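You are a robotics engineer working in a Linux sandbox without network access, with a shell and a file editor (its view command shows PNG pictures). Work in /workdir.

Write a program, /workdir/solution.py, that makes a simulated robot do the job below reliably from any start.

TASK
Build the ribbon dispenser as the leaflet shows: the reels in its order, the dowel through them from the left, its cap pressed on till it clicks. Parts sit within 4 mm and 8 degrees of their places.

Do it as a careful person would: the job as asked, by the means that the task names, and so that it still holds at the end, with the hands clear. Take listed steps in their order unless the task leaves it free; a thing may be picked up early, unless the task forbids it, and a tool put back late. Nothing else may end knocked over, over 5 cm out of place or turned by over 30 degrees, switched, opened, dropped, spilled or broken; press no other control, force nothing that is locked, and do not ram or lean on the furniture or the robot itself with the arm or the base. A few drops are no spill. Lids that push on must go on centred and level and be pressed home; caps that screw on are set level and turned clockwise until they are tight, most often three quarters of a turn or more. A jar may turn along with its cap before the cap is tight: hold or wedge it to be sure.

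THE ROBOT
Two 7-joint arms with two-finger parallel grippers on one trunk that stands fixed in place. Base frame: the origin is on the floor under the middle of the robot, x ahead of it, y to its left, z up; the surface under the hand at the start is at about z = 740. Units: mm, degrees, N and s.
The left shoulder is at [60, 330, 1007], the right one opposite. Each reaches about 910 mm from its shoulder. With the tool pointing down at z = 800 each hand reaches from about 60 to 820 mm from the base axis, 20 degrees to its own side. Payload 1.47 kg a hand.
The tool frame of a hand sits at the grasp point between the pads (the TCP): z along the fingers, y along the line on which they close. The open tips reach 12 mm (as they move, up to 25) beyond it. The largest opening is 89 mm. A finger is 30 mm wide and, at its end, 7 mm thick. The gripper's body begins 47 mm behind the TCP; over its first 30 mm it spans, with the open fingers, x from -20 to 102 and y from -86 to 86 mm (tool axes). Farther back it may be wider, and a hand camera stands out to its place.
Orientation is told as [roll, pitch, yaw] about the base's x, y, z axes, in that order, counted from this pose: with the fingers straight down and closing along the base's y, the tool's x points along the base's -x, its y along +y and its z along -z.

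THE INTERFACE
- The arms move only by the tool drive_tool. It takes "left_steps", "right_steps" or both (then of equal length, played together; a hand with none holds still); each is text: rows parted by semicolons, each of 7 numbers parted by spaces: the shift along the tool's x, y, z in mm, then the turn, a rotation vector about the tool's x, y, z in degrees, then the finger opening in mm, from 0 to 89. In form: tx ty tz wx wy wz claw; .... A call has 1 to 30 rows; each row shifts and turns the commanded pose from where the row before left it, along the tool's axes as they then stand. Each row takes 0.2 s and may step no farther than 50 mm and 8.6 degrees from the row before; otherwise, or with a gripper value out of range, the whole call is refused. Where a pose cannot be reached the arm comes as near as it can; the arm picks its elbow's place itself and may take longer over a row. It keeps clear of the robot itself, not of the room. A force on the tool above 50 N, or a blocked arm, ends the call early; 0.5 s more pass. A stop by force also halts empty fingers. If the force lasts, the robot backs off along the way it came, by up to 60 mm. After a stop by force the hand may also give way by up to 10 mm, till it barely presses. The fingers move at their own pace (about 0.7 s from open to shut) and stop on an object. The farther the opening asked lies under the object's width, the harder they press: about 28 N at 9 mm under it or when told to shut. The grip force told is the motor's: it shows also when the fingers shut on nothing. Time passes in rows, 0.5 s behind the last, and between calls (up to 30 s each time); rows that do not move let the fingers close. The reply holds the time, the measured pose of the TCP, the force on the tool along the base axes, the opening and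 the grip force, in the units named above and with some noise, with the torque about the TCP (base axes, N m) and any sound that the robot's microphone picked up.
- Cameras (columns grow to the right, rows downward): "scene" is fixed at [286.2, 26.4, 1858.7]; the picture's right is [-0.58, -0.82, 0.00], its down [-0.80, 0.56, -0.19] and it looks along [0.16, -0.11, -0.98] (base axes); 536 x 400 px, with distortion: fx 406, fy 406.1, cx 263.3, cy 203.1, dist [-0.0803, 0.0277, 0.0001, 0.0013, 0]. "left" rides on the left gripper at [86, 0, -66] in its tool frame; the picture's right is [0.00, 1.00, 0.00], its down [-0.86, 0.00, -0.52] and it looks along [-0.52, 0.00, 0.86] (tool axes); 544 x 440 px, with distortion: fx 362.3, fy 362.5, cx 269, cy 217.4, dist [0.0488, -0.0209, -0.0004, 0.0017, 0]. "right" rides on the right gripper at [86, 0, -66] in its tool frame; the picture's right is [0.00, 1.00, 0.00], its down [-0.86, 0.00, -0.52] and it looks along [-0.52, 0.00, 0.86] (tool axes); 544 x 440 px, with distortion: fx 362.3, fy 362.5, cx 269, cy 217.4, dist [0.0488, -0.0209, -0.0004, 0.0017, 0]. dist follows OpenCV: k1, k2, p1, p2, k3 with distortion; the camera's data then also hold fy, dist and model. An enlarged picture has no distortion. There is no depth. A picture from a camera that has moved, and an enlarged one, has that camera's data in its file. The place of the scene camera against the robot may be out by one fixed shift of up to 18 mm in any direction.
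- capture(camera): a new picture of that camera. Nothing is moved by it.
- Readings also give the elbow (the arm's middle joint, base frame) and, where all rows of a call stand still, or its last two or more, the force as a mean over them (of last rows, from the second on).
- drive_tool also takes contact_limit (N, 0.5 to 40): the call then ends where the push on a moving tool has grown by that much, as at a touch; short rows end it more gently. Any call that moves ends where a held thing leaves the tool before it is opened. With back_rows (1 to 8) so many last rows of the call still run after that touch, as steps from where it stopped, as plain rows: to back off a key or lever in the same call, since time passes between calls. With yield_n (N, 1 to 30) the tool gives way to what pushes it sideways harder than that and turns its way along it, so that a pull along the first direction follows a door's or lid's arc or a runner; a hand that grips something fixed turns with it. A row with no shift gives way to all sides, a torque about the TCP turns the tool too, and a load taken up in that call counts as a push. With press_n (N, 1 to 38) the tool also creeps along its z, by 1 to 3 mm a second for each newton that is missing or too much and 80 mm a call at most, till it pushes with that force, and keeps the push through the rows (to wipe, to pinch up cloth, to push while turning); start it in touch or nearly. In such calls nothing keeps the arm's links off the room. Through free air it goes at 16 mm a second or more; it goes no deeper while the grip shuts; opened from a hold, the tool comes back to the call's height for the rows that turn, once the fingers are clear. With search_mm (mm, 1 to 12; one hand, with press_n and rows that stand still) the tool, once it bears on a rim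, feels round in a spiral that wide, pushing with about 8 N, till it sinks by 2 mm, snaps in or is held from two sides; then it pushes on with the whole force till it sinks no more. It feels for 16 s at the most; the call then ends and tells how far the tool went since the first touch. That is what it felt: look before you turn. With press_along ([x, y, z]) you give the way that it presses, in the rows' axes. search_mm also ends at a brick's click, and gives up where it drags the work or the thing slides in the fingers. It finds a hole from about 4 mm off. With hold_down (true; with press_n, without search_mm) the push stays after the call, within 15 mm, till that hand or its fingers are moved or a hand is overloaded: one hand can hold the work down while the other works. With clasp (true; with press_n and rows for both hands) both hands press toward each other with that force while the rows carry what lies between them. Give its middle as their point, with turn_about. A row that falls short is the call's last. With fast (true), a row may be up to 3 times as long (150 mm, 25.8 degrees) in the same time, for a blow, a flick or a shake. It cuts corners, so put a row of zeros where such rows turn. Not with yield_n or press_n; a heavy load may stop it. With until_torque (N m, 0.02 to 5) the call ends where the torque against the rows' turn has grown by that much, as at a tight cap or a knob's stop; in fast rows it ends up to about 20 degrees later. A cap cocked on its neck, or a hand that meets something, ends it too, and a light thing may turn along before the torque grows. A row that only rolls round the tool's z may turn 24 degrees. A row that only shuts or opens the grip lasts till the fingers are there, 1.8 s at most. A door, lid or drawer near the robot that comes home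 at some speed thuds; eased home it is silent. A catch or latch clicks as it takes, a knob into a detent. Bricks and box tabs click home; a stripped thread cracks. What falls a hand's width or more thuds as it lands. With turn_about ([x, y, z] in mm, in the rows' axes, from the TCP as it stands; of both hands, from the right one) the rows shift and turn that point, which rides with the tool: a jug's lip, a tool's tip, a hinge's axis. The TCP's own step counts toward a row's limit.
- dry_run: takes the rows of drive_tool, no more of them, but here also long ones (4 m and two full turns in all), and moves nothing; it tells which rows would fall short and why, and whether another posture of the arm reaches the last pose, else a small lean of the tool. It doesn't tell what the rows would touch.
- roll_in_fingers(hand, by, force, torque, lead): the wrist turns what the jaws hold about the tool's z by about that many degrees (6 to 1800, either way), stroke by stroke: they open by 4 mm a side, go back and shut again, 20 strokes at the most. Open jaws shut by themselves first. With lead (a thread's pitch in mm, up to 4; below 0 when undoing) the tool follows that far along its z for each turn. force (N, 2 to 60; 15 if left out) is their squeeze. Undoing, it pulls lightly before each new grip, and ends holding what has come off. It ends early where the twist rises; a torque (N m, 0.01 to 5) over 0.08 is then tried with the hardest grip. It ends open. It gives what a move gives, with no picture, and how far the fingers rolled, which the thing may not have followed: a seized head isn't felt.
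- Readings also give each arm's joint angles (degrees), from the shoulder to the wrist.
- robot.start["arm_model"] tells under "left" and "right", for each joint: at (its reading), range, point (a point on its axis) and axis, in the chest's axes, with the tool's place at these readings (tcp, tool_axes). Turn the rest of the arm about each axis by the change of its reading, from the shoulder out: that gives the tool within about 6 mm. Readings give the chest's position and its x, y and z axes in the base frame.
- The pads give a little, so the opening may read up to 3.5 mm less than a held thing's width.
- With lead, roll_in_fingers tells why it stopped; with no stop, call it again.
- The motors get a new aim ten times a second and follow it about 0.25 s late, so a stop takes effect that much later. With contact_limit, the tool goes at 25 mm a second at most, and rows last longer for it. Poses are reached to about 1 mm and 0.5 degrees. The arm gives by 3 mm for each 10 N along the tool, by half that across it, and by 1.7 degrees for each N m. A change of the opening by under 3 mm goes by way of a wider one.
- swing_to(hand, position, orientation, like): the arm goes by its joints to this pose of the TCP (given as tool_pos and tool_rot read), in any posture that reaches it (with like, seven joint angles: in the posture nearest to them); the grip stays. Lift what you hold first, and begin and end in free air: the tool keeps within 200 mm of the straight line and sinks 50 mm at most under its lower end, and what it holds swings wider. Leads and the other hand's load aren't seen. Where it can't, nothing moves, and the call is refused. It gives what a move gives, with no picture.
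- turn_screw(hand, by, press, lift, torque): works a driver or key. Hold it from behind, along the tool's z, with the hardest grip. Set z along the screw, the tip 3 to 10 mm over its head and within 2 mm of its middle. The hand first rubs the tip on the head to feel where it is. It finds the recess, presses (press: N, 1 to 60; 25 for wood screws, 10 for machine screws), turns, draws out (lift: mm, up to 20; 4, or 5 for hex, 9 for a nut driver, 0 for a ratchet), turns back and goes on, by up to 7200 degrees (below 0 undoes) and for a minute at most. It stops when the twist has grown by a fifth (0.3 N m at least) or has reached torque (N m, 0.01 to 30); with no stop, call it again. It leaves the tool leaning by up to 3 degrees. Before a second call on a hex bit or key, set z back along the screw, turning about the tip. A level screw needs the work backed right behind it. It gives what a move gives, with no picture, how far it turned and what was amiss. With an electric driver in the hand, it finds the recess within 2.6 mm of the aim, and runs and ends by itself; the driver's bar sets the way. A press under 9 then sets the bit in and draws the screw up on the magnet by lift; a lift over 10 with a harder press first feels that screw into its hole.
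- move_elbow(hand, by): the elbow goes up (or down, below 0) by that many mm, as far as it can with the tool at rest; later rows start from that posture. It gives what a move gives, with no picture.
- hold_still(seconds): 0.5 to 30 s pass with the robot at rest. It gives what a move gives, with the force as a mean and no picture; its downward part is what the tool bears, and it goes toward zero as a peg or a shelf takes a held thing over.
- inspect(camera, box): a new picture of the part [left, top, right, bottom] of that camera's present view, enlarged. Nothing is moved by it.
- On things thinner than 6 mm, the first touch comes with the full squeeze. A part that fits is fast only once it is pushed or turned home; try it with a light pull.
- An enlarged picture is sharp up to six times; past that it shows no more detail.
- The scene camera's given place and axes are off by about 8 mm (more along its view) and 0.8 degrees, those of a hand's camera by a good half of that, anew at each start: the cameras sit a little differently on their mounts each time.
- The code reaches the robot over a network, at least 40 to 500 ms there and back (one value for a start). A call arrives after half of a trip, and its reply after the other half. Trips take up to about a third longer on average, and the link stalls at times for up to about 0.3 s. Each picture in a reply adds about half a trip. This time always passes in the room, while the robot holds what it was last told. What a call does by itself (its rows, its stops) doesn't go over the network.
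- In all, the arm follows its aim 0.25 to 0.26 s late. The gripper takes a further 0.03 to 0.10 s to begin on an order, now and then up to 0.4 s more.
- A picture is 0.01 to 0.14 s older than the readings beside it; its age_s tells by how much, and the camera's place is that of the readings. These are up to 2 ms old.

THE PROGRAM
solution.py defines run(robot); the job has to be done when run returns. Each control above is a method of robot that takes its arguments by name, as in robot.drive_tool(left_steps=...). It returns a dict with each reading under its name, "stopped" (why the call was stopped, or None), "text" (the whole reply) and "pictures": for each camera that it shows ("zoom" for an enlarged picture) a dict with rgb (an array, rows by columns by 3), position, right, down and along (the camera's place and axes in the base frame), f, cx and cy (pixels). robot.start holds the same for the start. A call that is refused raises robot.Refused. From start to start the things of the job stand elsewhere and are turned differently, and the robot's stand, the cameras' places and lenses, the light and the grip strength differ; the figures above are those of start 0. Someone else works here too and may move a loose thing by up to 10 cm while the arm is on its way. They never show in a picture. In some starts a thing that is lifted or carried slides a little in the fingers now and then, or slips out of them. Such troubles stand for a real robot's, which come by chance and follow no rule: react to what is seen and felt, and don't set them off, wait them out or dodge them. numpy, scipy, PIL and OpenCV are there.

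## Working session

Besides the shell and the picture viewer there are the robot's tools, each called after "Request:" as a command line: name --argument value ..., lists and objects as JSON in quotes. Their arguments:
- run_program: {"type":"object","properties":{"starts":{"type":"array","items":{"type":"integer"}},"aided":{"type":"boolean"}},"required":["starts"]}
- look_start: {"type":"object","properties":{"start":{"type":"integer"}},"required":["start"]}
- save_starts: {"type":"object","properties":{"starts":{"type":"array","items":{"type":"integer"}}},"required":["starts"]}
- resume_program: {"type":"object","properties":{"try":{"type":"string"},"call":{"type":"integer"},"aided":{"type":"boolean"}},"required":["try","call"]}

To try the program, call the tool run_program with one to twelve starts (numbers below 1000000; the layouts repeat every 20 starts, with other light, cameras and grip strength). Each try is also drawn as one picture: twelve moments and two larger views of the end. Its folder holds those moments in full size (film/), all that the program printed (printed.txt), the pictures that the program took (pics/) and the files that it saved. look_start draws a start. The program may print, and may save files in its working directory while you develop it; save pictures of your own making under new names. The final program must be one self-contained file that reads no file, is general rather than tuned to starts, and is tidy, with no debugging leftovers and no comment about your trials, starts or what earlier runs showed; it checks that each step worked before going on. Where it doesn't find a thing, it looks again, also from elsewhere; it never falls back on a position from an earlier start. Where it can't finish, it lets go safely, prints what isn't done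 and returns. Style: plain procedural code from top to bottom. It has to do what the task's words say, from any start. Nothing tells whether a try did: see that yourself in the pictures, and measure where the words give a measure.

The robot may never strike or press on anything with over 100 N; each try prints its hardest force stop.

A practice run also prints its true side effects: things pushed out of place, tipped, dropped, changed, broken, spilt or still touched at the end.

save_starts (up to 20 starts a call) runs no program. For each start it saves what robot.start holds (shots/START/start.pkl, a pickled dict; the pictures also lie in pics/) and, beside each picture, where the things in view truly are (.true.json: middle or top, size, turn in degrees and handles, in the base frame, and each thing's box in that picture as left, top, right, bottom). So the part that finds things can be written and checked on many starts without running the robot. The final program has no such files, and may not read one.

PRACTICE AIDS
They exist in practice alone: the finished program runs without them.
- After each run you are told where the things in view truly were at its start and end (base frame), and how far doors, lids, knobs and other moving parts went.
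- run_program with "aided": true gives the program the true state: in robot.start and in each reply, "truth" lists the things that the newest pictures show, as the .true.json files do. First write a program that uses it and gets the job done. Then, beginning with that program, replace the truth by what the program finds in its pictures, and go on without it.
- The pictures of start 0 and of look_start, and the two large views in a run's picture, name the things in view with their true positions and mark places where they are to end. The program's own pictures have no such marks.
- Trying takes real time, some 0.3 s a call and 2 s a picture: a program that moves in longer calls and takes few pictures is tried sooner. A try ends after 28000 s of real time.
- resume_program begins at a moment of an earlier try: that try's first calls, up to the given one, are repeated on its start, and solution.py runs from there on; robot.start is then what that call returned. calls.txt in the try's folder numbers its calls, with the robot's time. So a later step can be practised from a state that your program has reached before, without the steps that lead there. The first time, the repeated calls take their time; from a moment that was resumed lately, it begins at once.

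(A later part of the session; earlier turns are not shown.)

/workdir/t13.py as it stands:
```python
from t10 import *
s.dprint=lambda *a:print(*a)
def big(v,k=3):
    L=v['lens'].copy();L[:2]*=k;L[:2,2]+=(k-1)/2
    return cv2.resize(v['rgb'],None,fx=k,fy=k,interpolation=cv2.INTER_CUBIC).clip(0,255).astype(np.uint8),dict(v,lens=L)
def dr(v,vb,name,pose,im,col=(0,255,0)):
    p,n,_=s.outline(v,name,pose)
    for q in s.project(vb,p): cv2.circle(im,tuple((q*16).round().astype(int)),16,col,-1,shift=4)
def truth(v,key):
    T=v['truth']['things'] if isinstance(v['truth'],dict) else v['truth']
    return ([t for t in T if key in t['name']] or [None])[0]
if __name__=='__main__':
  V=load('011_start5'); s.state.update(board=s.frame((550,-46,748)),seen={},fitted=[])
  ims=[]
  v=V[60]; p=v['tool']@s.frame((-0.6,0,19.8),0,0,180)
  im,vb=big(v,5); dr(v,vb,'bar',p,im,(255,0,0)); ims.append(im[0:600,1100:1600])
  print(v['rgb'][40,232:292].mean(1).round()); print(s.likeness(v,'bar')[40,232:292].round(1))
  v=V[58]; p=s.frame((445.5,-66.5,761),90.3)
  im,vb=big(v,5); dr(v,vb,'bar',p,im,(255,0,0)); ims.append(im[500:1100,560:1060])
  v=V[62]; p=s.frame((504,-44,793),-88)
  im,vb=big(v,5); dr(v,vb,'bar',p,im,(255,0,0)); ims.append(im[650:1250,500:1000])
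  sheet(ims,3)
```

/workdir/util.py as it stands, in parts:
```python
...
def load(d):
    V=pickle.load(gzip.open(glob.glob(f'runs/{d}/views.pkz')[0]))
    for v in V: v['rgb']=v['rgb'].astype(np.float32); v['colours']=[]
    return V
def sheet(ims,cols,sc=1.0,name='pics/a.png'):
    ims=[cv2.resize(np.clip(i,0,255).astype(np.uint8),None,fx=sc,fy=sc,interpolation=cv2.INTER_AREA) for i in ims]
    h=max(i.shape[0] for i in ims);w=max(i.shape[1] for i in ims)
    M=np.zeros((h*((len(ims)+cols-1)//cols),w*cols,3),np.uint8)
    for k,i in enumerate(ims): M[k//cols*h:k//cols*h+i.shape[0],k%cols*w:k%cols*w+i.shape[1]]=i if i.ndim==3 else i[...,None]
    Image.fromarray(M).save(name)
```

```bash
cd /workdir && cat src/f_steps.py
```

```text
# ---------------------------------------------------------------- handling

def vary(*choices):
    """The first choice, and the next one each time that the step has gone wrong."""
    return choices[state["attempt"] % len(choices)]


def take(hand, name, pose, views, grasp, gap):
    """Comes down on the thing, after one more look from just above it, and shuts the fingers on it."""
    hold = np.linalg.inv(pose) @ grasp
    state["grip"][hand] = gap
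    travel(hand, backed(grasp, 45), height=BOARD_Z + 120)
    if name != "stand":
        close = masked(name, [picture(hand)])
        before = pose  # DEBUG
        pose, _ = fit(name, pose, masked(name, views) + close, (5, 5, 5, 0, 3, 5), pose, 10)
        _, score = fit(name, pose, close, (1, 1, 1, 0, 1, 1), pose, 4)
        dprint("again", name, round(float(score), 2), between(before, pose).round(1), show(pose))  # DEBUG
        if score < 0.4:
            raise Failed(f"the {name} is no longer where it was seen")
    settle(hand, backed(pose @ hold, 45))
    shut_on(hand, name, pose, pose @ hold)


def shut_on(hand, name, pose, grasp):
    if not move(hand, grasp, pace=6, contact_limit=6):
        settle(hand, grasp)
    elif between(grasp, tool(hand))[2] > -4:
        move(hand, backed(tool(hand), 1.5))
    else:
        move(hand, backed(grasp, 45), pace=10)
        raise Failed(f"the fingers met something on the way to the {name}")
    seat = np.linalg.inv(grasp) @ pose
    width = 2 * REEL_RADIUS if name in REELS and abs(seat[1, 0]) < 0.5 else WIDTH[name]
    gap = state["grip"][hand]
    grip(hand, 0)
    if not holds(hand, width):
        grip(hand, gap)
        raise Failed(f"the fingers missed the {name}")
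    seat[[0, 2], 3] -= between(grasp, tool(hand))[[0, 2]]
    state["load"][hand] = {"name": name, "seat": seat, "width": width, "from": pose, "gap": gap}


def take_upended(hand, name, pose, views, gap, depth):
    """Takes a round part that lies on a face, or leans, across its rim, with the fingers where there is room."""
    pose = levelled(pose @ frame(yaw=180 * (tilt(pose) < 0)))
    hold = backed(frame(pitch=-90 - max(0, 60 - tilt(pose))), tip_reach(gap - 11) - depth)
    poses = [pose @ frame(roll=roll) for roll in (range(0, 360, 20) if tilt(pose) > 75 else (0, 20, -20))]
    poses = [pose for pose in poses if posture(hand, pose @ hold) is not None]
    if not poses:
        raise Failed(f"the {name} is out of reach")
    poses.sort(key=lambda pose: clutter(views, pose @ hold, gap) + abs(wrist_yaw(hand, pose @ hold) - 180) / 2000)
    pose = vary(*poses)
    take(hand, name, pose, views, pose @ hold, gap)
    move(hand, raised(tool(hand), 45), pace=15)


def tool_for(hand, pose):
    """The tool pose that brings the carried thing to this pose."""
    return pose @ np.linalg.inv(state["load"][hand]["seat"])


def remeasure(hand, views):
    """Finds how the carried thing sits in the fingers now."""
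    load = state["load"][hand]
    slack = {"dowel": (6, 1.5, 6, 0, 6, 1), "bar": (6, 0.3, 1, 0, 2, 0)}.get(load["name"], (6, 0.3, 6, 0, 4, 0))
    pose, score = fit(load["name"], carried(hand), views, slack, tool(hand), 18)
    dprint("held", load["name"], round(float(score), 2), between(tool(hand) @ frame(load["seat"][:3, 3]), pose @ frame() @ np.linalg.inv(load["seat"]) @ frame(load["seat"][:3, 3])).round(1))  # DEBUG
    if score < 0.45:
        raise Failed(f"the {load['name']} can't be made out in the fingers")
    load["seat"] = np.linalg.inv(tool(hand)) @ pose


def lower(hand, goal):
    """Goes down to the goal, trimming the aim just above it. Returns how far above it a touch held the hand up."""
    if not move(hand, raised(goal, 9), pace=5, contact_limit=4):
        settle(hand, raised(goal, 9))
        if not move(hand, goal, pace=3, contact_limit=4):
            return 0.0
    return tool(hand)[2, 3] - goal[2, 3]


def let_go(hand, gap=None):
    state["seen"][state["load"][hand]["name"]] = carried(hand)
    load = state["load"].pop(hand)
    grip(hand, gap or load["gap"])
    move(hand, backed(tool(hand), 45), pace=15)
    state["grip"][hand] = 89


def put_back(hand):
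    """Sets the carried thing down where it was taken from."""
    load = state["load"][hand]
    goal = tool_for(hand, load["from"])
    if np.linalg.norm(between(tool(hand), goal)[:3]) > 10:
        if "way out" in load:
            move(hand, load.pop("way out"), pace=8)
        travel(hand, raised(goal, 45))
        lower(hand, goal)
    let_go(hand)


def free_hands():
    """After a step went wrong: both hands end empty and above the work."""
    for hand in SIDE:
        for tries_left in (2, 1, 0):
            try:
                if hand in state["load"]:
                    put_back(hand) if tries_left else let_go(hand)
                if state["grip"][hand] == 0:
                    grip(hand, opening(hand) + 5)
                move(hand, raised(tool(hand), max(0, BOARD_Z + 120 - tool(hand)[2, 3])), pace=15)
                state["grip"][hand] = 89
                break
            except (Failed, state["robot"].Refused) as trouble:
                print("While clearing up:", trouble)


# ---------------------------------------------------------------- the stand

def building_place():
    """Between the racks and the parts' rests, facing the robot, as near its middle as may be."""
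    return state["board"] @ frame((-15, np.clip(-state["board"][1, 3], -85, 5), 0), -90)


def stands_well(stand):
    off = between(building_place(), stand)
    return np.linalg.norm(off[:2]) < 15 and abs(off[5]) < 7 and np.abs(off[2:5]).max() < 1.5


def place_stand():
    """Lifts the stand by an end wall and sets it down with its front toward the robot."""
    goal = building_place()
    _, stand, _ = locate("stand")
    if stands_well(stand):
        return
    options = []
    for hand in SIDE:
        for end in (1,) if state["fitted"] else (-1, 1):
            for yaw in (90, -90):
                hold = tool_at((86 * end, 0, WALL_TOP), yaw)
                for part in (1, 0.5):
                    aim = goal @ frame(yaw=between(goal, stand)[5] * (1 - part))
                    joints = [posture(hand, raised(pose @ hold, up)) for pose in (stand, aim) for up in (0, 80)]
                    if all(j is not None for j in joints):
                        outside = carry(np.linalg.inv(state["board"]) @ stand, (110 * end, 0, 0))
                        camera = carry(np.linalg.inv(state["board"]) @ stand @ hold, (102, 0, 0))
                        cost = (max(abs(j[6]) for j in joints) / 10 + 40 * (1 - part) + max(0, camera[0] - 200)
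                                + max(0, abs(outside[1]) - 130) * (outside[0] > 30) + max(0, 60 - joints[0][3]))
                        options.append((cost, hand, hold, aim))
    if not options:
        raise Failed("the stand is out of reach")
    options.sort(key=lambda option: option[0])
    _, hand, hold, aim = options[state["attempt"] // 2 % len(options)]
    _, seen, views = locate("stand", hand)
    if np.linalg.norm(between(stand, seen)) > 10:
        raise Failed("the stand has been moved")
    take(hand, "stand", seen, views, seen @ hold, 34)
    turn = wrist_yaw(hand, aim @ hold) - wrist_yaw(hand, seen @ hold)
    path = [frame(seen[:3, 3] + part * (aim[:3, 3] - seen[:3, 3]) + (0, 0, 72), heading(seen) + part * turn) @ hold
            for part in np.linspace(0, 1, 2 + int(abs(turn) // 15))]
    move(hand, *path, raised(aim @ hold, 15), pace=25)
    move(hand, raised(aim @ hold, -2), pace=3, contact_limit=5)
    let_go(hand)
    state["seen"]["stand"] = aim
    locate("stand", hand)


# ---------------------------------------------------------------- the reels

def hand_over(giver):
    """The other hand takes by its faces the reel that this one holds by its rim. Returns that hand."""
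    taker, reel = OTHER[giver], state["load"][giver]["name"]
    travel(giver, tool_at((470, 30 * SIDE[giver], BOARD_Z + 170), -90 * SIDE[giver], -50))
    views = [picture(giver)]
    remeasure(giver, views)
    pose = carried(giver)
    grasps = sorted((backed(pose @ frame(yaw=yaw), REEL_HOLD) for yaw in (90, -90)), key=lambda grasp: -grasp[0, 0])
    take(taker, reel, pose, views, first_in_reach(taker, grasps), 36)
    spare = carry(state["board"], (85, np.clip(-state["board"][1, 3], -85, 85), REEL_RADIUS))
    state["load"][taker]["from"] = backed(tool_at(spare, 180, 25), REEL_HOLD) @ state["load"][taker]["seat"]
    let_go(giver)
    return taker


def place_reel(reel):
    hand, pose, views = locate(reel)
    if at_place(reel, pose):
        state["fitted"].append(reel)
        return
    if abs(tilt(pose)) > 30:
        take_upended(hand, reel, pose, views, 66, 7)
        hand = hand_over(hand)
    else:
        grasps = (backed(pose @ tool_at((0, 0, 0), yaw - heading(pose), pitch), REEL_HOLD)
                  for pitch in (vary(15, 15, -10, 35), 30, 0) for yaw in yaws_across(hand, pose))
        take(hand, reel, pose, views, first_in_reach(hand, grasps), vary(36, 27, 44))
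        move(hand, raised(tool(hand), 45), pace=15)
    for _ in range(2):
        _, stand, views = locate("stand", hand)
        remeasure(hand, views)
        centre = state["load"][hand]["seat"][:3, 3] * (1, 0, 1)
        place = home(stand, reel)
        # The fingers don't fit between two reels: they stop just over the neighbours and the reel slides home.
        rest = REEL_RADIUS + tip_reach(18) + 2 - centre[2]
        goal = first_in_reach(hand, (raised(tool_at(place[:3, 3], yaw, pitch), rest / np.cos(np.radians(pitch))) @ frame(-centre)
                                     for yaw in yaws_across(hand, place) for pitch in (0, 15, 30)))
        travel(hand, raised(goal, 55), height=BOARD_Z + 140)
        height = 55
        for shift in (0, 1.3, -1.3):
            aim = frame(shift * stand[:3, 0]) @ goal
            settle(hand, raised(aim, height))
            short = lower(hand, aim)
            dprint("above", between(aim, tool(hand)).round(1), round(short, 1))  # DEBUG
            if short < 1:
                let_go(hand, 23)
                confirm(hand, reel)
                return
            height = max(9, short + 5)
        move(hand, raised(goal, 55), pace=15)
    raise Failed(f"the {reel} reel doesn't go into its slot")


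# ---------------------------------------------------------------- the dowel and its cap

def on_axle(pose):
    """Whether the dowel or the cap is in line with the holes in the stand's walls."""
    return np.linalg.norm(carry(np.linalg.inv(home(state["seen"]["stand"], "dowel")), pose[:3, 3])[1:]) < 9


def dowel_grasp(pose):
    return first_in_reach("left", (pose @ tool_at((-106, 0, tip_reach(24) - 9), yaw) for yaw in (0, 180)))


def thread_dowel():
    """The left hand pushes the dowel in while the right hand's fingers back the far wall."""
    _, pose, views = locate("dowel", "left")
    if at_place("dowel", pose):
        state["fitted"].append("dowel")
        return
    take("left", "dowel", pose, views, dowel_grasp(pose), vary(44, 34))
    stand = state["seen"]["stand"]
    ready = frame((-212, AXLE_Y, HOLE_Z))
    if on_axle(pose):
        state["load"]["left"]["from"] = state["board"] @ frame((-12, 260, 12), -90)
        move("left", tool_for("left", stand @ ready), pace=8)
    else:
        move("left", raised(tool("left"), 60), pace=15)
        travel("left", tool_for("left", stand @ ready), height=BOARD_Z + 100)
    for shift in ((0, 0), (0, -1.5), (1.5, 0), (-1.5, 0)):
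        views = []
        for pitch, x in ((35, -90), (0, -110), (20, -40)):
            travel("right", viewpoint(carry(stand, (x, 0, 26)), 180, pitch, 235))
            views.append(picture("right"))
        seen, score = find("stand", views[::-2], stand)
        if not score or np.linalg.norm(between(stand, seen)) > 15:
            raise Failed("the stand has been moved")
        state["seen"]["stand"] = stand = seen
        remeasure("left", views)
        state["grip"]["right"] = 40
        backing = first_in_reach("right", (stand @ tool_at((WALL_OUT + 17.5, AXLE_Y, 22 + tip_reach(40)), yaw) for yaw in (180, 0)))
        travel("right", raised(backing, 45))
        if move("right", backing, pace=6, contact_limit=5):
            raise Failed("the fingers met something beside the stand")
        start = stand @ frame((0, *shift)) @ ready
        move("left", tool_for("left", start))
        settle("left", tool_for("left", start))
        state["load"]["left"]["way out"] = tool("left")
        for ahead in (70, 140, 195, 209):
            if move("left", tool_for("left", start @ frame((ahead, 0, 0))), pace=5, contact_limit=4):
                break
        short = PLACES["dowel"][0] - between(stand, carried("left"))[0]
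        dprint("in", round(short, 1), between(stand, carried("left")).round(1))  # DEBUG
        move("right", raised(backing, 50), pace=15)
        state["grip"]["right"] = 89
        if short < 4:
            let_go("left")
            confirm("right", "dowel")
            return
        move("left", state["load"]["left"].pop("way out"), pace=8)
    raise Failed("the dowel doesn't go through")


def tip_cap(pose, views):
    """Lays a cap that stands on its end over on its side."""
    take_upended("right", "cap", pose, views, 36, 3)
    seat = state["load"]["right"]["seat"]
    goal = first_in_reach("right", (tool_at(pose[:3, 3] + (0, 0, 4), yaw, 62) @ frame(-seat[:3, 3]) for yaw in (180, 225, 270)))
    travel("right", raised(goal, 70), height=BOARD_Z + 100)
    lower("right", goal)
    let_go("right")


def hold_dowel():
    dowel = state["seen"]["dowel"]
    state["grip"]["left"] = 44
    grasp = dowel_grasp(dowel)
    travel("left", backed(grasp, 45))
    settle("left", backed(grasp, 45))
    shut_on("left", "dowel", dowel, grasp)


def slide_cap_on():
    """Carries the cap to the dowel's tip and slides it on as far as it goes lightly, the left hand holding the dowel."""
    stand, load = state["seen"]["stand"], state["load"]["right"]
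    move("right", raised(tool("right"), 25), pace=15)
    view = picture("right")
    remeasure("right", [view])
    if shows_hole(view, carried("right")) == (load["seat"][0, 0] > 0):
        load["seat"], load["from"] = load["seat"] @ frame(yaw=180), load["from"] @ frame(yaw=180)
    place = stand @ frame((between(stand, state["seen"]["dowel"])[0] + 107, AXLE_Y, 33.7))
    travel("right", tool_for("right", place @ frame((30, 0, 0))), height=BOARD_Z + 90)
    hold_dowel()
    remeasure("right", [picture("right")])
    for shift in ((0, 0), (0, 2), (2, 0), (-2, 0), (0, -2)):
        load["way out"] = tool_for("right", place @ frame((22, *shift)))
        move("right", load["way out"])
        settle("right", load["way out"])
        move("right", tool_for("right", place @ frame((3, *shift))), pace=2, contact_limit=4)
        dprint("on", between(place, carried("right")).round(1))  # DEBUG
        if between(place, carried("right"))[0] < 8:
            return
    raise Failed("the cap doesn't go on the dowel")


def squeeze(by):
    """Both hands move toward each other. Returns the force between them and whether a click was heard."""
    clicked = False
    line = tool("left")[:3, 3] - tool("right")[:3, 3]
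    line = line * (1, 1, 0) / np.linalg.norm(line[:2])
    for hand in SIDE:
        drive(hand, [np.r_[-SIDE[hand] * by * line @ tool(hand)[:3, :3], 0, 0, 0], np.zeros(6), np.zeros(6)])
        clicked |= any(sound in state["reading"]["text"] for sound in ("snap", "click"))
    forces = np.subtract(state["reading"]["left_wrist_force"], state["reading"]["right_wrist_force"])
    return forces @ line / 2, clicked


def press_cap():
    """The left hand holds the dowel's head while the right hand presses the cap on and tries it with a pull."""
    _, stand, views = locate("stand", "right")
    if not seated("dowel", views):
        raise Failed("the dowel is not at its place")
    _, pose, views = locate("cap", "right")
    if abs(tilt(pose)) > 45:
        tip_cap(pose, views)
        return
    pose = frame(pose[:3, 3], heading(stand) + wrap(heading(pose) - heading(stand), 180))
    grasps = (pose @ tool_at((6, 0, tip_reach(24) - 4), yaw) for yaw in (180, 0))
    take("right", "cap", pose, views, first_in_reach("right", grasps), vary(40, 32))
    if on_axle(pose) and abs(between(home(stand, "cap"), pose)[0]) < 15:
        hold_dowel()
    else:
        slide_cap_on()
    clicked = False
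    for _ in range(16):
        force, click = squeeze(2)
        clicked |= click
        dprint("   press", round(force, 1), clicked)  # DEBUG
        if force > (12 if clicked else 20):
            break
    span = np.linalg.norm(between(tool("left"), tool("right"))[:3])
    for _ in range(14):
        force, _ = squeeze(-2)
        parted = np.linalg.norm(between(tool("left"), tool("right"))[:3]) - span
        dprint("   pull", round(force, 1), round(parted, 1))  # DEBUG
        if force < -2.5 or parted > 5:
            break
    if force > -2.5:
        raise Failed("the cap didn't click home")
    squeeze(-force * 0.7)
    let_go("right")
    let_go("left")
    confirm("right", "cap")


# ---------------------------------------------------------------- the guide bar

def lay_bar(hand, over):
    """Fetches the bar and lays it on the walls, over the notches. Returns the tool's pose there."""
    _, pose, views = locate("bar", hand)
    along = 55 * np.sign(tilt(pose)) if abs(tilt(pose)) > 6 else 0  # a leaning bar is taken near its high end
    grasps = [pose @ tool_at((along, 0, 0), yaw) @ frame((8, 0, 3.5 - tip_reach(10))) for yaw in (0, 180)]
    grasps.sort(key=lambda grasp: abs(wrist_yaw(hand, grasp) - 180 - bearing(hand, grasp[:3, 3])))
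    take(hand, "bar", pose, views, first_in_reach(hand, grasps), vary(22, 15))
    load = state["load"][hand]
    move(hand, raised(tool(hand), 60), pace=15)
    travel(hand, raised(over @ frame((-load["seat"][0, 3], 0, 0)), 18), height=BOARD_Z + 100)
    remeasure(hand, [picture(hand)])
    over = over @ frame((-load["seat"][0, 3], 0, 0))
    settle(hand, raised(over, 18))
    settle(hand, raised(over, 2.5 + lower(hand, raised(over, 2))))
    state["seen"]["bar"] = carried(hand)
    del state["load"][hand]
    return over


def shift_bar(hand, over, off):
    """Pushes a bar that lies on the walls to their middle, and on till an end that has dropped in is home."""
    axes = state["seen"]["stand"][:3, :3]
    start = frame(axes @ (0, off[1], 0)) @ over
    state["grip"][hand] = 17
    travel(hand, raised(start, 25), height=BOARD_Z + 100)
    settle(hand, raised(start, 25))
    if lower(hand, start) > 2:
        raise Failed("the fingers met something on the way to the bar")
    grip(hand, 0)
    over = frame(axes @ (2 * np.sign(off[4]) * (abs(off[4]) > 2) - off[0], 0, 0)) @ over
    move(hand, over, pace=1)
    return over


def place_bar():
    """The bar fits closely, so it is laid on the walls and swept to and fro till its ends drop into the notches."""
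    hand = near_hand(state["seen"].get("bar", state["board"])[:3, 3])
    for _ in range(6):
        _, stand, views = locate("stand", hand)
        pose = in_stand("bar", views)
        if pose is not None and at_place("bar", pose):
            state["fitted"].append("bar")
            return
        yaws = sorted((0, 180), key=lambda yaw: abs(wrap(heading(stand) + yaw - 180 - bearing(hand, stand[:3, 3]))))
        over = first_in_reach(hand, (stand @ tool_at((0, NOTCH_Y, WALL_TOP + 0.8 + tip_reach(10)), yaw) for yaw in yaws))
        off = None if pose is None else between(home(stand, "bar"), pose)
        on_walls = off is not None and np.abs(off[:2]).max() < 6 and off[2] > 2 and abs(off[4]) < 6
        over = shift_bar(hand, over, off) if on_walls else lay_bar(hand, over)
        grip(hand, 12.5)
        settle(hand, over)
        move(hand, *(frame(y * stand[:3, 1]) @ over for y in (-3.8, 3.2, -3.8, 3.2, 0)), pace=2)
        move(hand, raised(over, 45), pace=15)
        state["grip"][hand] = 89
    raise Failed("the guide bar doesn't go into the notches")


# ---------------------------------------------------------------- the whole job

def review(hand, names):
    """Looks at the stand. Of these parts, only those that are seen at their places stay counted as fitted."""
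    hand, stand, views = locate("stand", hand)
    amiss = [name for name in names if not seated(name, views)]
    if amiss:
        views = look_at(hand, carry(stand, (0, 0, 26)), [yaws_across(hand, stand)[0] + 20 * SIDE[hand]], 260, 2)
        amiss = [name for name in amiss if not seated(name, views)]
    state["fitted"] = [name for name in state["fitted"] if name not in amiss]


def confirm(hand, name):
    state["fitted"].append(name)
    review(hand, [name])
    if name not in state["fitted"]:
        raise Failed(f"the {name} is not at its place")


def loose_parts():
    """The fitted parts that no later part locks in."""
    locked = (REELS if "dowel" in state["fitted"] else []) + (["dowel", "cap"] if "cap" in state["fitted"] else [])
    return [name for name in state["fitted"] if name not in locked]


def prepare():
    if "board" not in state:
        for hand in SIDE:
            swing(hand, tool_at((vary(420, 470, 380), 330 * SIDE[hand], 1100), 180, 20))
        find_board()
    for hand in SIDE:
        if hand not in state["mount"]:
            calibrate(hand)
    if not state["seen"]:
        survey()


def next_step():
    prepare()
    if state["attempt"] and state["fitted"]:
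        review(None, loose_parts())
    name = next(name for name in PLACES if name not in state["fitted"])
    if "stand" not in state["seen"] or not stands_well(state["seen"]["stand"]) and REELS[-1] not in state["fitted"]:
        place_stand()
    elif name in REELS:
        place_reel(name)
    else:
        {"dowel": thread_dowel, "cap": press_cap, "bar": place_bar}[name]()


def run(robot):
    start = robot.start
    state.update(robot=robot, reading=start, arms=start["arm_model"], chest=np.array(start["chest position"]),
                 grip={"left": 89, "right": 89}, mount={}, load={}, seen={}, fitted=[], attempt=0)
    begin(robot)  # DEBUG
    for _ in range(40):
        try:
            next_step()
            state["attempt"] = 0
        except (Failed, robot.Refused) as trouble:
            print("Trouble:", trouble)
            dprint("TROUBLE", state["reading"]["t"], trouble)  # DEBUG
            state["attempt"] += 1
            free_hands()
        if len(state["fitted"]) == len(PLACES) or state["attempt"] > 5:
            break
    for hand in SIDE:
        try:
            park(hand)
        except (Failed, robot.Refused) as trouble:
            print("While drawing back:", trouble)
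    missing = [name for name in PLACES if name not in state["fitted"]]
    print("Not done: " + ", ".join(missing) if missing else "The dispenser is built.")
```

```bash
cd /workdir && cat src/dbg.py src/z_wrap.py src/z_inj.py src/z_plan.py ed.py util.py; ls runs/015_start0; wc -l runs/015_*/log.txt
```

```text
import pickle
KEPT = []
def dprint(*a):
    with open('log.txt', 'a') as f: print(*a, file=f)
def log(hand, r):
    extra = [l for l in r['text'].split('\n') if not l.startswith(('left', 'right', 'chest', 't:', 'stopped'))]
    dprint('   ', hand[0], r['t'], r[hand + '_tool_pos'], r[hand + '_tool_rot'], 'F', r[hand + '_wrist_force'], 'g', r[hand + '_finger_gap'], r[hand + '_finger_force'],
          'q', [round(v) for v in r[hand + '_joint angles']], r['stopped'] or '', extra or '')
def keep(hand, view):
    KEPT.append(dict(view, colours=None, rgb=view['rgb'].astype(np.uint8), hidden=view['hidden'].copy(), hand=hand, tool=tool(hand), gap=opening(hand), t=state['reading']['t'],
                     truth=state.get('truth')))
    dprint('    picture', len(KEPT) - 1, hand)
def dump():
    import gzip
    with gzip.open('views.pkz', 'wb', compresslevel=1) as f: pickle.dump(KEPT, f)
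def begin(robot):
    pass
def show(p):
    return None if p is None else (p[:3, 3].round(1).tolist(), Rotation.from_matrix(p[:3, :3]).as_euler('xyz', degrees=True).round(1).tolist())

_run = run
def run(robot):
    try: _run(robot)
    finally: dump()

_shut_on = shut_on
PLAN = {}
def shut_on(hand, name, pose, grasp):
    _shut_on(hand, name, pose, grasp)
    if name not in PLAN: return
    f, h, turn = PLAN.pop(name)
    dprint('INJECT', name, f, h, turn)
    a = raised(tool(hand), h)
    aim = carry(state['seen']['stand'], {'dowel': (-300, 7, 0), 'cap': (130, 7, 0), 'bar': (0, -32, 0)}.get(name, (0, 0, 0)))
    if name == 'stand': aim = carry(state['board'], (-70, 0, 0))
    b = a.copy(); b[:2, 3] += f * (aim[:2] - a[:2, 3])
    b = frame(b[:3, 3], turn[2]) @ frame(-b[:3, 3]) @ b @ frame(roll=turn[0], pitch=turn[1])
    move(hand, a, b, pace=20)
    state['grip'][hand] = 70
    c = b.copy(); c[:2, 3] += 0.1 * (aim[:2] - a[:2, 3])
    move(hand, c, pace=5)
_run = run
def run(robot):
    rng = np.random.default_rng(int(abs(robot.start['left_tool_pos'][0]) * 10) + SEED)
    u = lambda a, b: round(float(rng.uniform(a, b)), 2)
    MAKE(rng, u)
    try: _run(robot)
    finally: dump()
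SEED = 0
def MAKE(rng, u):
    a, b, c = rng.permutation(REELS)[:3]
    PLAN[a] = (u(0.1, 0.8), u(60, 100), (rng.choice([-45, 45]), 0, 0))
    PLAN[b] = (u(0.7, 1.0), u(80, 100), (0, 0, 0))
    PLAN['dowel'] = (u(0, 1), u(20, 60), (0, 0, u(-20, 20)))
    PLAN['cap'] = (u(0, 0.6), u(15, 40), (0, 0, u(120, 170)))
    PLAN['bar'] = (u(0.2, 1), u(55, 65), (0, 0, 0))
def sub(path, a, b):
    path = '/workdir/src/' + path
    s = open(path).read(); assert s.count(a) == 1, (path, a, s.count(a)); open(path, 'w').write(s.replace(a, b))
def cut(path, a, b, new):
    path = '/workdir/src/' + path
    s = open(path).read(); i = s.index(a); j = s.index(b, i) if b else len(s); open(path, 'w').write(s[:i] + new + s[j:])
import gzip,pickle,numpy as np,cv2,glob
from PIL import Image
def load(d):
    V=pickle.load(gzip.open(glob.glob(f'runs/{d}/views.pkz')[0]))
    for v in V: v['rgb']=v['rgb'].astype(np.float32); v['colours']=[]
    return V
def sheet(ims,cols,sc=1.0,name='pics/a.png'):
    ims=[cv2.resize(np.clip(i,0,255).astype(np.uint8),None,fx=sc,fy=sc,interpolation=cv2.INTER_AREA) for i in ims]
    h=max(i.shape[0] for i in ims);w=max(i.shape[1] for i in ims)
    M=np.zeros((h*((len(ims)+cols-1)//cols),w*cols,3),np.uint8)
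    for k,i in enumerate(ims): M[k//cols*h:k//cols*h+i.shape[0],k%cols*w:k%cols*w+i.shape[1]]=i if i.ndim==3 else i[...,None]
    Image.fromarray(M).save(name)
calls.txt
film
film.png
log.txt
pics
printed.txt
solution.py
views.pkz
  1127 runs/015_start0/log.txt
   718 runs/015_start16/log.txt
   694 runs/015_start17/log.txt
  2539 total
```

```bash
cd /workdir && for r in 0 16 17; do echo == $r; grep -E "INJECT|TROUBLE|^hole|^on |press|pull|find cap|held cap|again cap" runs/015_start$r/log.txt | cut -c1-140 | awk '/press|pull/{printf "%s;", $2 "/" $3; next} {print}' ; done
```

```text
== 0
find cap laid out 1.0 ([446.9, -358.3, 762.0], [-0.0, -0.0, 0.7])
find cap laid out 0.97 ([445.6, -359.7, 762.0], [-0.0, 0.0, 88.5])
find cap laid out 0.81 ([590.3, 109.4, 762.0], [0.0, 0.1, 1.5])
INJECT green 0.92 88.64 (0, 0, 0)
TROUBLE 369.3 the green slipped out of the fingers
INJECT purple 0.67 90.96 (np.int64(45), 0, 0)
TROUBLE 593.3 the purple slipped out of the fingers
TROUBLE 704.1 the fingers met something on the way to the purple
INJECT dowel 0.17 39.96 (0, 0, 13.52)
TROUBLE 894.3 the dowel slipped out of the fingers
find cap laid out 1.0 ([446.0, -358.3, 763.5], [1.4, 2.6, 89.4])
again cap 0.97 [ 0.   0.   0.2 -0.  -2.1 -0. ] ([446.1, -358.4, 763.7], [-0.0, -2.1, -90.7])
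INJECT cap 0.16 39.74 (0, 0, 141.68)
TROUBLE 1041.0 the cap slipped out of the fingers
find cap laid out 0.97 ([426.2, -213.6, 760.1], [-2.3, 0.3, -174.5])
find cap hint 1.0 ([426.0, -213.2, 760.3], [0.1, -0.7, -174.5])
again cap 1.0 [-0.2  0.1 -0.2  0.   0.4  0.2] ([426.1, -213.2, 760.1], [0.0, 0.4, -174.3])
held cap 0.93 [-0.1  0.  -0.   0.   0.2 -0. ]
hole 1.03
held cap 0.97 [-0.5  0.  -0.1 -0.   0.6 -0. ]
on [ 8.   0.9  0.1  0.2 -0.  -0.1]
on [ 6.8  0.3  0.5 -0.  -0.2 -0.2]
3.9/False;6.9/False;9.9/False;13.4/False;15.3/False;17.6/False;21.8/False;18.7/0.1;15.1/0.0;11.6/0.1;9.0/-0.0;5.5/0.2;2.7/0.4;0.3/2.1;-0.2/5.4;TROUBLE 1175.5 the cap didn't click home
find cap hint 1.0 ([425.7, -211.4, 760.0], [0.2, 0.8, 5.9])
again cap 1.0 [-0.1  0.1 -0.1 -0.1  0.1  0.1] ([425.9, -211.4, 759.9], [-0.1, 0.1, -174.0])
held cap 0.91 [-0.6 -0.  -0.2 -0.   0.2  0. ]
hole 1.01
held cap 0.97 [-0.   0.  -0.3 -0.   0.6  0. ]
on [ 7.1  0.2 -0.  -0.1 -0.  -0.2]
3.3/False;6.6/False;9.8/False;11.6/False;15.5/False;20.0/False;21.8/False;19.4/-0.3;15.5/-0.2;12.0/-0.3;8.0/0.3;5.6/0.5;2.9/0.4;-0.2/1.4;0.1/5.6;TROUBLE 1325.3 the cap didn't click home
find cap hint 1.0 ([425.5, -211.0, 760.2], [0.8, 1.0, 5.5])
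again cap 1.0 [-0.1  0.3 -0.5 -0.1 -0.2  0. ] ([425.6, -211.2, 759.7], [-0.1, -0.2, -174.5])
held cap 0.89 [-0.2  0.  -0.4  0.   0.2  0. ]
hole 1.01
held cap 0.95 [-0.3  0.  -0.3  0.   0.5  0. ]
on [ 7.  -0.5 -1.3  0.  -0.3  0. ]
4.2/False;6.6/False;10.9/False;14.8/False;17.2/False;20.2/False;16.3/-0.3;13.3/-0.2;9.8/-0.2;6.1/-0.1;4.1/0.1;2.0/0.3;-0.0/2.7;-0.1/7.0;TROUBLE 1475.8 the cap didn't click home
find cap hint 1.0 ([425.8, -212.4, 760.0], [0.9, 0.5, 5.0])
again cap 1.0 [ 0.   0.2 -0.   0.  -0.7  0.2] ([425.8, -212.6, 759.9], [0.0, -0.7, -174.8])
held cap 0.91 [ 0.   0.   0.7  0.   0.2 -0. ]
hole 0.99
held cap 0.97 [-0.3 -0.  -0.6  0.   0.6 -0. ]
on [ 9.7  0.7 -0.3  0.1  0.1  0.2]
on [ 8.1 -0.2  1.  -0.1 -0.3 -0.3]
on [ 7.1  1.8  0.5  0.  -0.1  0.1]
4.9/False;7.7/False;11.9/False;14.4/False;16.2/False;18.6/False;22.6/False;18.8/0.0;16.4/0.4;12.8/0.6;10.4/0.6;7.7/0.8;3.9/0.7;1.4/1.0;-0.4/5.0;-0.1/9.4;TROUBLE 1642.0 the cap didn't click home
find cap hint 1.0 ([425.7, -212.4, 759.5], [0.3, 1.3, 5.1])
again cap 1.0 [-0.1  0.   0.2 -0.1 -0.6  0.1] ([425.7, -212.5, 759.7], [-0.1, -0.6, -174.8])
held cap 0.91 [-0.2  0.  -0.  -0.   0.3  0. ]
hole 1.0
held cap 0.98 [-0.  -0.  -0.4  0.   0.8  0. ]
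on [ 7.2  0.4 -0.4 -0.2 -0.  -0.2]
2.8/False;5.4/False;8.6/False;13.4/False;15.0/False;17.9/False;20.6/False;17.7/0.0;15.7/0.1;11.1/0.1;9.0/0.3;5.5/0.3;2.1/0.3;0.4/1.2;0.1/6.0;TROUBLE 1799.7 the cap didn't click home
== 16
find cap laid out 1.0 ([505.4, -360.5, 762.0], [0.0, -0.1, -0.5])
find cap laid out 1.0 ([506.7, -362.5, 762.0], [-0.0, 0.0, 90.1])
find cap laid out 0.81 ([667.0, 107.0, 762.0], [-0.0, -0.0, 1.3])
INJECT orange 0.83 89.09 (0, 0, 0)
TROUBLE 206.2 the orange slipped out of the fingers
INJECT blue 0.5 76.69 (np.int64(-45), 0, 0)
TROUBLE 390.1 the blue slipped out of the fingers
INJECT dowel 0.04 29.53 (0, 0, -15.93)
TROUBLE 580.5 the dowel slipped out of the fingers
find cap laid out 1.0 ([504.2, -359.6, 764.0], [0.6, 2.3, 90.3])
again cap 0.98 [-0.  -0.2 -0.3  0.  -1.5  0.2] ([504.0, -359.6, 763.7], [0.0, -1.5, -89.5])
INJECT cap 0.23 25.33 (0, 0, 156.98)
TROUBLE 705.1 the cap slipped out of the fingers
find cap anyhow 0.0 None
find cap anyhow 0.0 None
find cap anyhow 0.0 None
find cap anyhow 0.0 None
find cap anyhow 0.0 None
find cap anyhow 0.0 None
find cap anyhow 0.0 None
TROUBLE 751.4 the cap was not found
find cap anyhow 0.0 None
find cap anyhow 0.0 None
find cap anyhow 0.0 None
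find cap anyhow 0.0 None
find cap anyhow 0.0 None
find cap anyhow 0.0 None
find cap anyhow 0.0 None
TROUBLE 795.3 the cap was not found
find cap anyhow 0.0 None
find cap anyhow 0.0 None
find cap anyhow 0.0 None
find cap anyhow 0.0 None
find cap anyhow 0.0 None
find cap anyhow 0.0 None
find cap anyhow 0.0 None
TROUBLE 841.3 the cap was not found
find cap anyhow 0.0 None
find cap anyhow 0.0 None
find cap anyhow 0.0 None
find cap anyhow 0.0 None
find cap anyhow 0.0 None
find cap anyhow 0.0 None
find cap anyhow 0.0 None
TROUBLE 887.2 the cap was not found
find cap anyhow 0.0 None
find cap anyhow 0.0 None
find cap anyhow 0.0 None
find cap anyhow 0.0 None
find cap anyhow 0.0 None
find cap anyhow 0.0 None
find cap anyhow 0.0 None
TROUBLE 932.8 the cap was not found
== 17
find cap laid out 1.0 ([398.4, -258.1, 762.0], [0.0, 0.0, 89.5])
find cap laid out 1.0 ([400.4, -259.7, 762.0], [-0.0, 0.0, 89.6])
find cap anyhow 0.77 ([577.0, 208.2, 762.0], [-0.0, 0.0, 89.3])
INJECT red 0.77 93.41 (0, 0, 0)
TROUBLE 154.4 the red slipped out of the fingers
INJECT blue 0.38 87.62 (np.int64(45), 0, 0)
TROUBLE 398.1 the blue slipped out of the fingers
INJECT dowel 0.54 27.2 (0, 0, -12.61)
TROUBLE 608.6 the dowel slipped out of the fingers
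find cap hint 0.95 ([398.6, -257.7, 763.7], [-0.8, 1.1, 89.3])
again cap 0.96 [-0.1  0.2  0.3  0.  -0.7 -0.3] ([398.8, -257.6, 764.0], [0.0, -0.7, -90.9])
INJECT cap 0.31 30.56 (0, 0, 126.97)
TROUBLE 725.5 the cap slipped out of the fingers
find cap laid out 0.93 ([367.8, -216.8, 760.2], [-0.1, 0.0, 118.3])
find cap hint 0.98 ([367.6, -216.6, 759.7], [0.8, -0.8, 117.4])
again cap 1.0 [0.1 0.3 0.3 0.  0.  0.3] ([367.9, -216.6, 760.1], [0.0, 0.0, -62.3])
held cap 0.94 [ 0.1  0.2  0.3 -0.  -0.3  0. ]
hole 1.05
held cap 0.92 [-0.4  0.2 -0.4 -0.  -0.1 -0. ]
on [ 3.1  0.6 -0.6  0.2  0.   0.4]
0.2/False;4.0/False;6.4/False;9.5/False;11.3/True;13.2/True;9.7/0.0;5.8/-0.2;3.1/-0.2;-0.1/0.1;-4.5/0.6;INJECT bar 0.32 62.91 (0, 0, 0)
TROUBLE 886.6 the bar slipped out of the fingers
TROUBLE 937.4 the bar slipped out of the fingers
```

```bash
cd /workdir && grep -n -B6 "^hole" runs/015_start0/log.txt | grep -E "picture|hole"; grep -n -B6 "^hole" runs/015_start17/log.txt | grep -E "picture|hole"; grep -n -B8 "INJECT cap" runs/015_start0/log.txt | grep picture; cat t20.py
```

```text
630-    picture 121 right
632:hole 1.03
732-    picture 130 right
734:hole 1.01
835-    picture 139 right
837:hole 1.01
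934-    picture 148 right
936:hole 0.99
1049-    picture 157 right
1051:hole 1.0
522-    picture 100 right
524:hole 1.05
585-    picture 111 right
from t13 import *
import re
def prep(d):
    V=load(d);b=truth(V[-1],'board') or truth(V[9],'board')
    s.state.update(board=s.frame(b['centre'][:2]+[748]),seen={},fitted=[]);return V
def key(n): return {'dowel':'long dowel','bar':'guide bar','cap':'dowel cap','stand':'ribbon stand'}.get(n,n+' satin')
if __name__=='__main__':
  ims=[]
  for d,k,n in (('011_start0',12,'red'),('011_start2',13,'red'),('011_start5',18,'orange'),('011_start2',46,'dowel'),('012_start13',29,'green')):
    V=prep(d);v=V[k];p,sc=s.find(n,[v]);im=v['rgb'].astype(np.uint8)
    if p is not None: draw(v,n,p,im)
    ims.append(im)
  V=prep('012_start4');v=V[-1];s.state['fitted']=list(s.PLACES)
  m=re.findall(r'find stand [\d.]+ \((\[.*?\]), (\[.*?\])\)',open('runs/012_start4/log.txt').read())[-1]
  st=s.frame(eval(m[0]),eval(m[1])[2]);s.seated('bar',st,[v]);c=s.covered(v,st,'bar',s.PLACES)
  im=v['rgb'].astype(np.uint8);im[c['hidden']>0]//=2;draw(c,'bar',s.state['seen']['bar'],im);ims.append(im)
  print(s.filled(c,s.likeness(v,'bar'),'bar',s.state['seen']['bar']))
  sheet(ims,3,0.9)
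```

```bash
cd /workdir && cat > t24.py <<'E'
from util import *
V=load('015_start0');W=load('015_start17')
ims=[V[k]['rgb'] for k in (111,119,120,121,122,130)]+[W[100]['rgb'],W[101]['rgb']]
sheet(ims,4,0.8)
E
rm -f pics/a.png; python t24.py; sed -n 620,680p runs/015_start0/log.txt | cut -c1-170
```

```text
find cap hint 1.0 ([426.0, -213.2, 760.3], [0.1, -0.7, -174.5])
    r 1081.5 [421.1, -215.1, 825.1] [-0.1, 0.0, -174.4] F [-0.2, -0.2, 0.4] g 31.5 0.1 q [11, -3, 7, 147, 1, 36, 12]  
    picture 120 right
again cap 1.0 [-0.2  0.1 -0.2  0.   0.4  0.2] ([426.1, -213.2, 760.1], [0.0, 0.4, -174.3])
    r 1084.0 [419.8, -213.1, 825.2] [0.3, 0.4, -174.4] F [-0.3, -0.2, 0.1] g 31.5 0.1 q [11, -3, 7, 147, 0, 36, 12]  
    r 1085.4 [420.3, -213.8, 825.3] [-0.1, 0.8, -174.4] F [0.2, -0.2, 0.6] g 31.5 0.1 q [11, -3, 7, 147, 1, 35, 12]  
    r 1088.9 [418.3, -213.2, 779.4] [-0.4, 0.3, -174.4] F [0.1, -0.3, 0.3] g 31.5 0.1 q [11, 4, 7, 149, 0, 27, 12]  
    r 1090.4 [420.5, -214.2, 779.8] [0.1, 0.5, -174.0] F [-0.2, -0.3, 0.2] g 31.5 0.1 q [11, 4, 7, 148, -2, 27, 13]  
    r 1092.0 [420.5, -214.1, 779.7] [0.1, 0.5, -174.0] F [0.6, -0.2, -0.3] g 24.1 27.7 q [11, 4, 7, 148, -2, 27, 13]  
    r 1094.1 [420.2, -214.2, 805.3] [0.1, 0.5, -174.0] F [-0.1, -0.7, -0.6] g 24.1 28.3 q [11, 0, 7, 148, 0, 32, 12]  
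    picture 121 right
held cap 0.93 [-0.1  0.  -0.   0.   0.2 -0. ]
hole 1.03
    r 1099.8 [486.5, -235.2, 801.6] [0.3, -0.1, 89.9] F [-0.3, -0.8, -0.5] g 24.1 28.1 q [8, 10, 4, 135, -1, 35, 103]  
    l 1104.9 [486.0, 1.9, 839.6] [0.1, 0.0, -90.5] F [0.1, -0.2, 0.2] g 44.5 0.1 q [24, 22, 14, 111, -7, 48, 132]  
    l 1106.3 [488.7, 1.6, 841.6] [0.1, 0.0, -90.5] F [-0.3, 0.2, -0.1] g 44.5 0.1 q [24, 22, 14, 110, -7, 48, 132]  
    l 1107.8 [489.4, 2.5, 840.6] [-0.3, 0.3, -90.5] F [0.0, 0.1, 1.1] g 44.5 0.0 q [24, 23, 14, 110, -7, 49, 132]  
    l 1109.3 [488.6, 1.7, 840.5] [0.1, 0.0, -90.0] F [-0.2, -0.9, -0.4] g 44.5 0.0 q [24, 22, 14, 110, -7, 48, 132]  
    l 1112.7 [488.0, 2.3, 796.3] [0.1, -0.1, -90.5] F [0.0, 0.0, 0.4] g 44.5 0.1 q [25, 27, 13, 112, -9, 42, 133]  
    l 1114.5 [488.0, 2.2, 796.4] [0.1, -0.1, -90.5] F [-0.9, -0.4, -0.2] g 23.2 27.7 q [25, 27, 13, 112, -9, 42, 133]  
    picture 122 right
held cap 0.97 [-0.5  0.  -0.1 -0.   0.6 -0. ]
    r 1116.9 [486.5, -228.4, 801.2] [-0.2, -0.8, 89.5] F [0.0, 0.6, 0.6] g 24.1 28.1 q [9, 10, 4, 136, 0, 34, 104]  
    r 1119.8 [487.6, -214.3, 801.4] [-0.2, -0.8, 89.5] F [-0.3, -0.2, -0.4] g 24.1 27.8 q [10, 11, 5, 134, 0, 34, 106] stopped in row 9 (right hand): the force on the too
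on [ 8.   0.9  0.1  0.2 -0.  -0.1]
    r 1121.3 [485.9, -229.1, 803.6] [0.2, -1.1, 89.5] F [0.6, 0.8, 0.3] g 24.1 28.0 q [8, 10, 4, 135, 1, 35, 103]  
    r 1122.7 [486.3, -227.8, 803.4] [0.1, -0.4, 89.6] F [-0.3, -0.4, -0.7] g 24.1 28.2 q [9, 10, 4, 135, -1, 35, 104]  
    r 1126.0 [487.1, -213.0, 801.8] [0.0, -0.6, 89.4] F [-0.3, -1.0, -0.9] g 24.1 28.3 q [10, 11, 5, 134, -1, 35, 106] stopped in row 11 (right hand): the force on the to
on [ 6.8  0.3  0.5 -0.  -0.2 -0.2]
    l 1127.5 [488.9, 2.6, 796.6] [0.1, -0.2, -90.6] F [0.2, 2.6, 0.8] g 23.2 27.8 q [25, 27, 13, 112, -9, 42, 133]  
    r 1129.1 [486.8, -212.8, 802.0] [0.1, -0.4, 89.2] F [0.5, -5.1, -0.8] g 24.1 28.4 q [10, 11, 5, 134, -1, 35, 107]  
   press 3.9 False
    l 1130.8 [489.0, 2.6, 796.5] [0.0, 0.0, -90.6] F [-1.7, 7.5, 2.9] g 23.2 28.1 q [25, 27, 13, 112, -9, 42, 133]  
    r 1132.5 [486.8, -212.8, 802.0] [0.1, -0.3, 89.2] F [0.0, -7.0, 1.2] g 24.1 28.2 q [10, 11, 5, 134, -1, 35, 107]  
   press 6.9 False
    l 1134.1 [489.1, 2.6, 796.4] [0.1, 0.1, -90.5] F [-0.1, 9.7, 1.4] g 23.2 28.1 q [25, 27, 13, 112, -9, 42, 133]  
    r 1135.7 [487.0, -212.8, 802.0] [0.3, -0.1, 89.2] F [-1.1, -10.7, 2.3] g 24.1 27.9 q [11, 11, 5, 134, -1, 35, 107]  
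   press 9.9 False
    l 1137.4 [489.4, 2.5, 796.3] [-0.1, 0.4, -90.5] F [-2.7, 13.4, 5.0] g 23.2 27.5 q [26, 27, 13, 111, -9, 43, 133]  
    r 1139.1 [487.0, -212.7, 802.1] [0.2, 0.1, 89.1] F [-0.4, -14.8, 0.7] g 24.1 28.0 q [11, 11, 4, 134, -2, 35, 107]  
   press 13.4 False
    l 1140.7 [489.7, 2.5, 796.3] [-0.1, 0.5, -90.4] F [-2.0, 15.3, 5.0] g 23.6 27.8 q [26, 27, 13, 111, -9, 43, 133]  
    r 1142.3 [487.3, -212.6, 802.1] [0.2, 0.1, 89.1] F [-1.1, -15.9, 1.9] g 24.1 27.6 q [11, 11, 4, 134, -2, 36, 107]  
   press 15.3 False
    l 1144.0 [490.0, 2.6, 795.9] [-0.2, 0.7, -90.3] F [-3.5, 17.0, 6.7] g 23.6 27.8 q [26, 28, 12, 111, -9, 43, 133]  
    r 1145.7 [487.5, -212.6, 802.1] [0.3, 0.2, 89.0] F [-2.4, -18.0, 1.3] g 24.1 28.2 q [11, 11, 4, 134, -2, 36, 108]  
   press 17.6 False
    l 1147.4 [490.8, 2.3, 795.8] [-0.2, 0.9, -90.3] F [-4.3, 20.0, 7.3] g 23.6 28.1 q [26, 28, 12, 110, -9, 44, 134]  
    r 1149.1 [487.7, -212.4, 802.4] [0.3, 0.3, 88.9] F [-2.8, -22.9, 3.2] g 24.1 28.4 q [11, 11, 4, 134, -2, 36, 108]  
   press 21.8 False
    l 1150.8 [491.2, 2.5, 795.8] [0.0, 1.0, -90.2] F [-1.8, 16.2, 5.0] g 23.6 27.8 q [26, 28, 12, 110, -9, 44, 134]  
    r 1152.4 [488.1, -212.0, 802.3] [0.3, 0.2, 89.0] F [-0.5, -18.9, 1.6] g 24.1 27.2 q [11, 11, 4, 134, -2, 36, 108]  
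   pull 18.7 0.1
    l 1154.1 [491.3, 2.8, 795.8] [0.1, 0.9, -90.2] F [-0.6, 13.6, 4.9] g 23.6 28.1 q [26, 28, 12, 111, -9, 43, 134]  
    r 1155.8 [487.7, -211.8, 802.3] [0.1, 0.1, 88.9] F [0.9, -15.2, 0.1] g 24.1 28.0 q [11, 11, 4, 134, -2, 35, 108]  
   pull 15.1 0.0
    l 1157.4 [491.1, 3.1, 795.8] [0.1, 0.8, -90.3] F [1.5, 12.3, 2.6] g 23.6 27.8 q [26, 27, 12, 111, -9, 43, 134]  
    r 1159.0 [487.8, -211.6, 802.1] [0.1, 0.0, 89.0] F [-0.3, -11.0, 0.4] g 24.1 28.4 q [11, 11, 5, 134, -1, 35, 107]  
   pull 11.6 0.1
    l 1160.7 [490.2, 3.5, 796.0] [0.1, 0.6, -90.2] F [1.1, 8.9, 2.1] g 23.6 27.4 q [26, 27, 12, 111, -9, 43, 134]  
    r 1162.3 [487.2, -211.3, 802.2] [0.1, -0.1, 89.1] F [0.2, -8.9, -0.9] g 23.7 27.4 q [11, 11, 5, 134, -1, 35, 107]  
```

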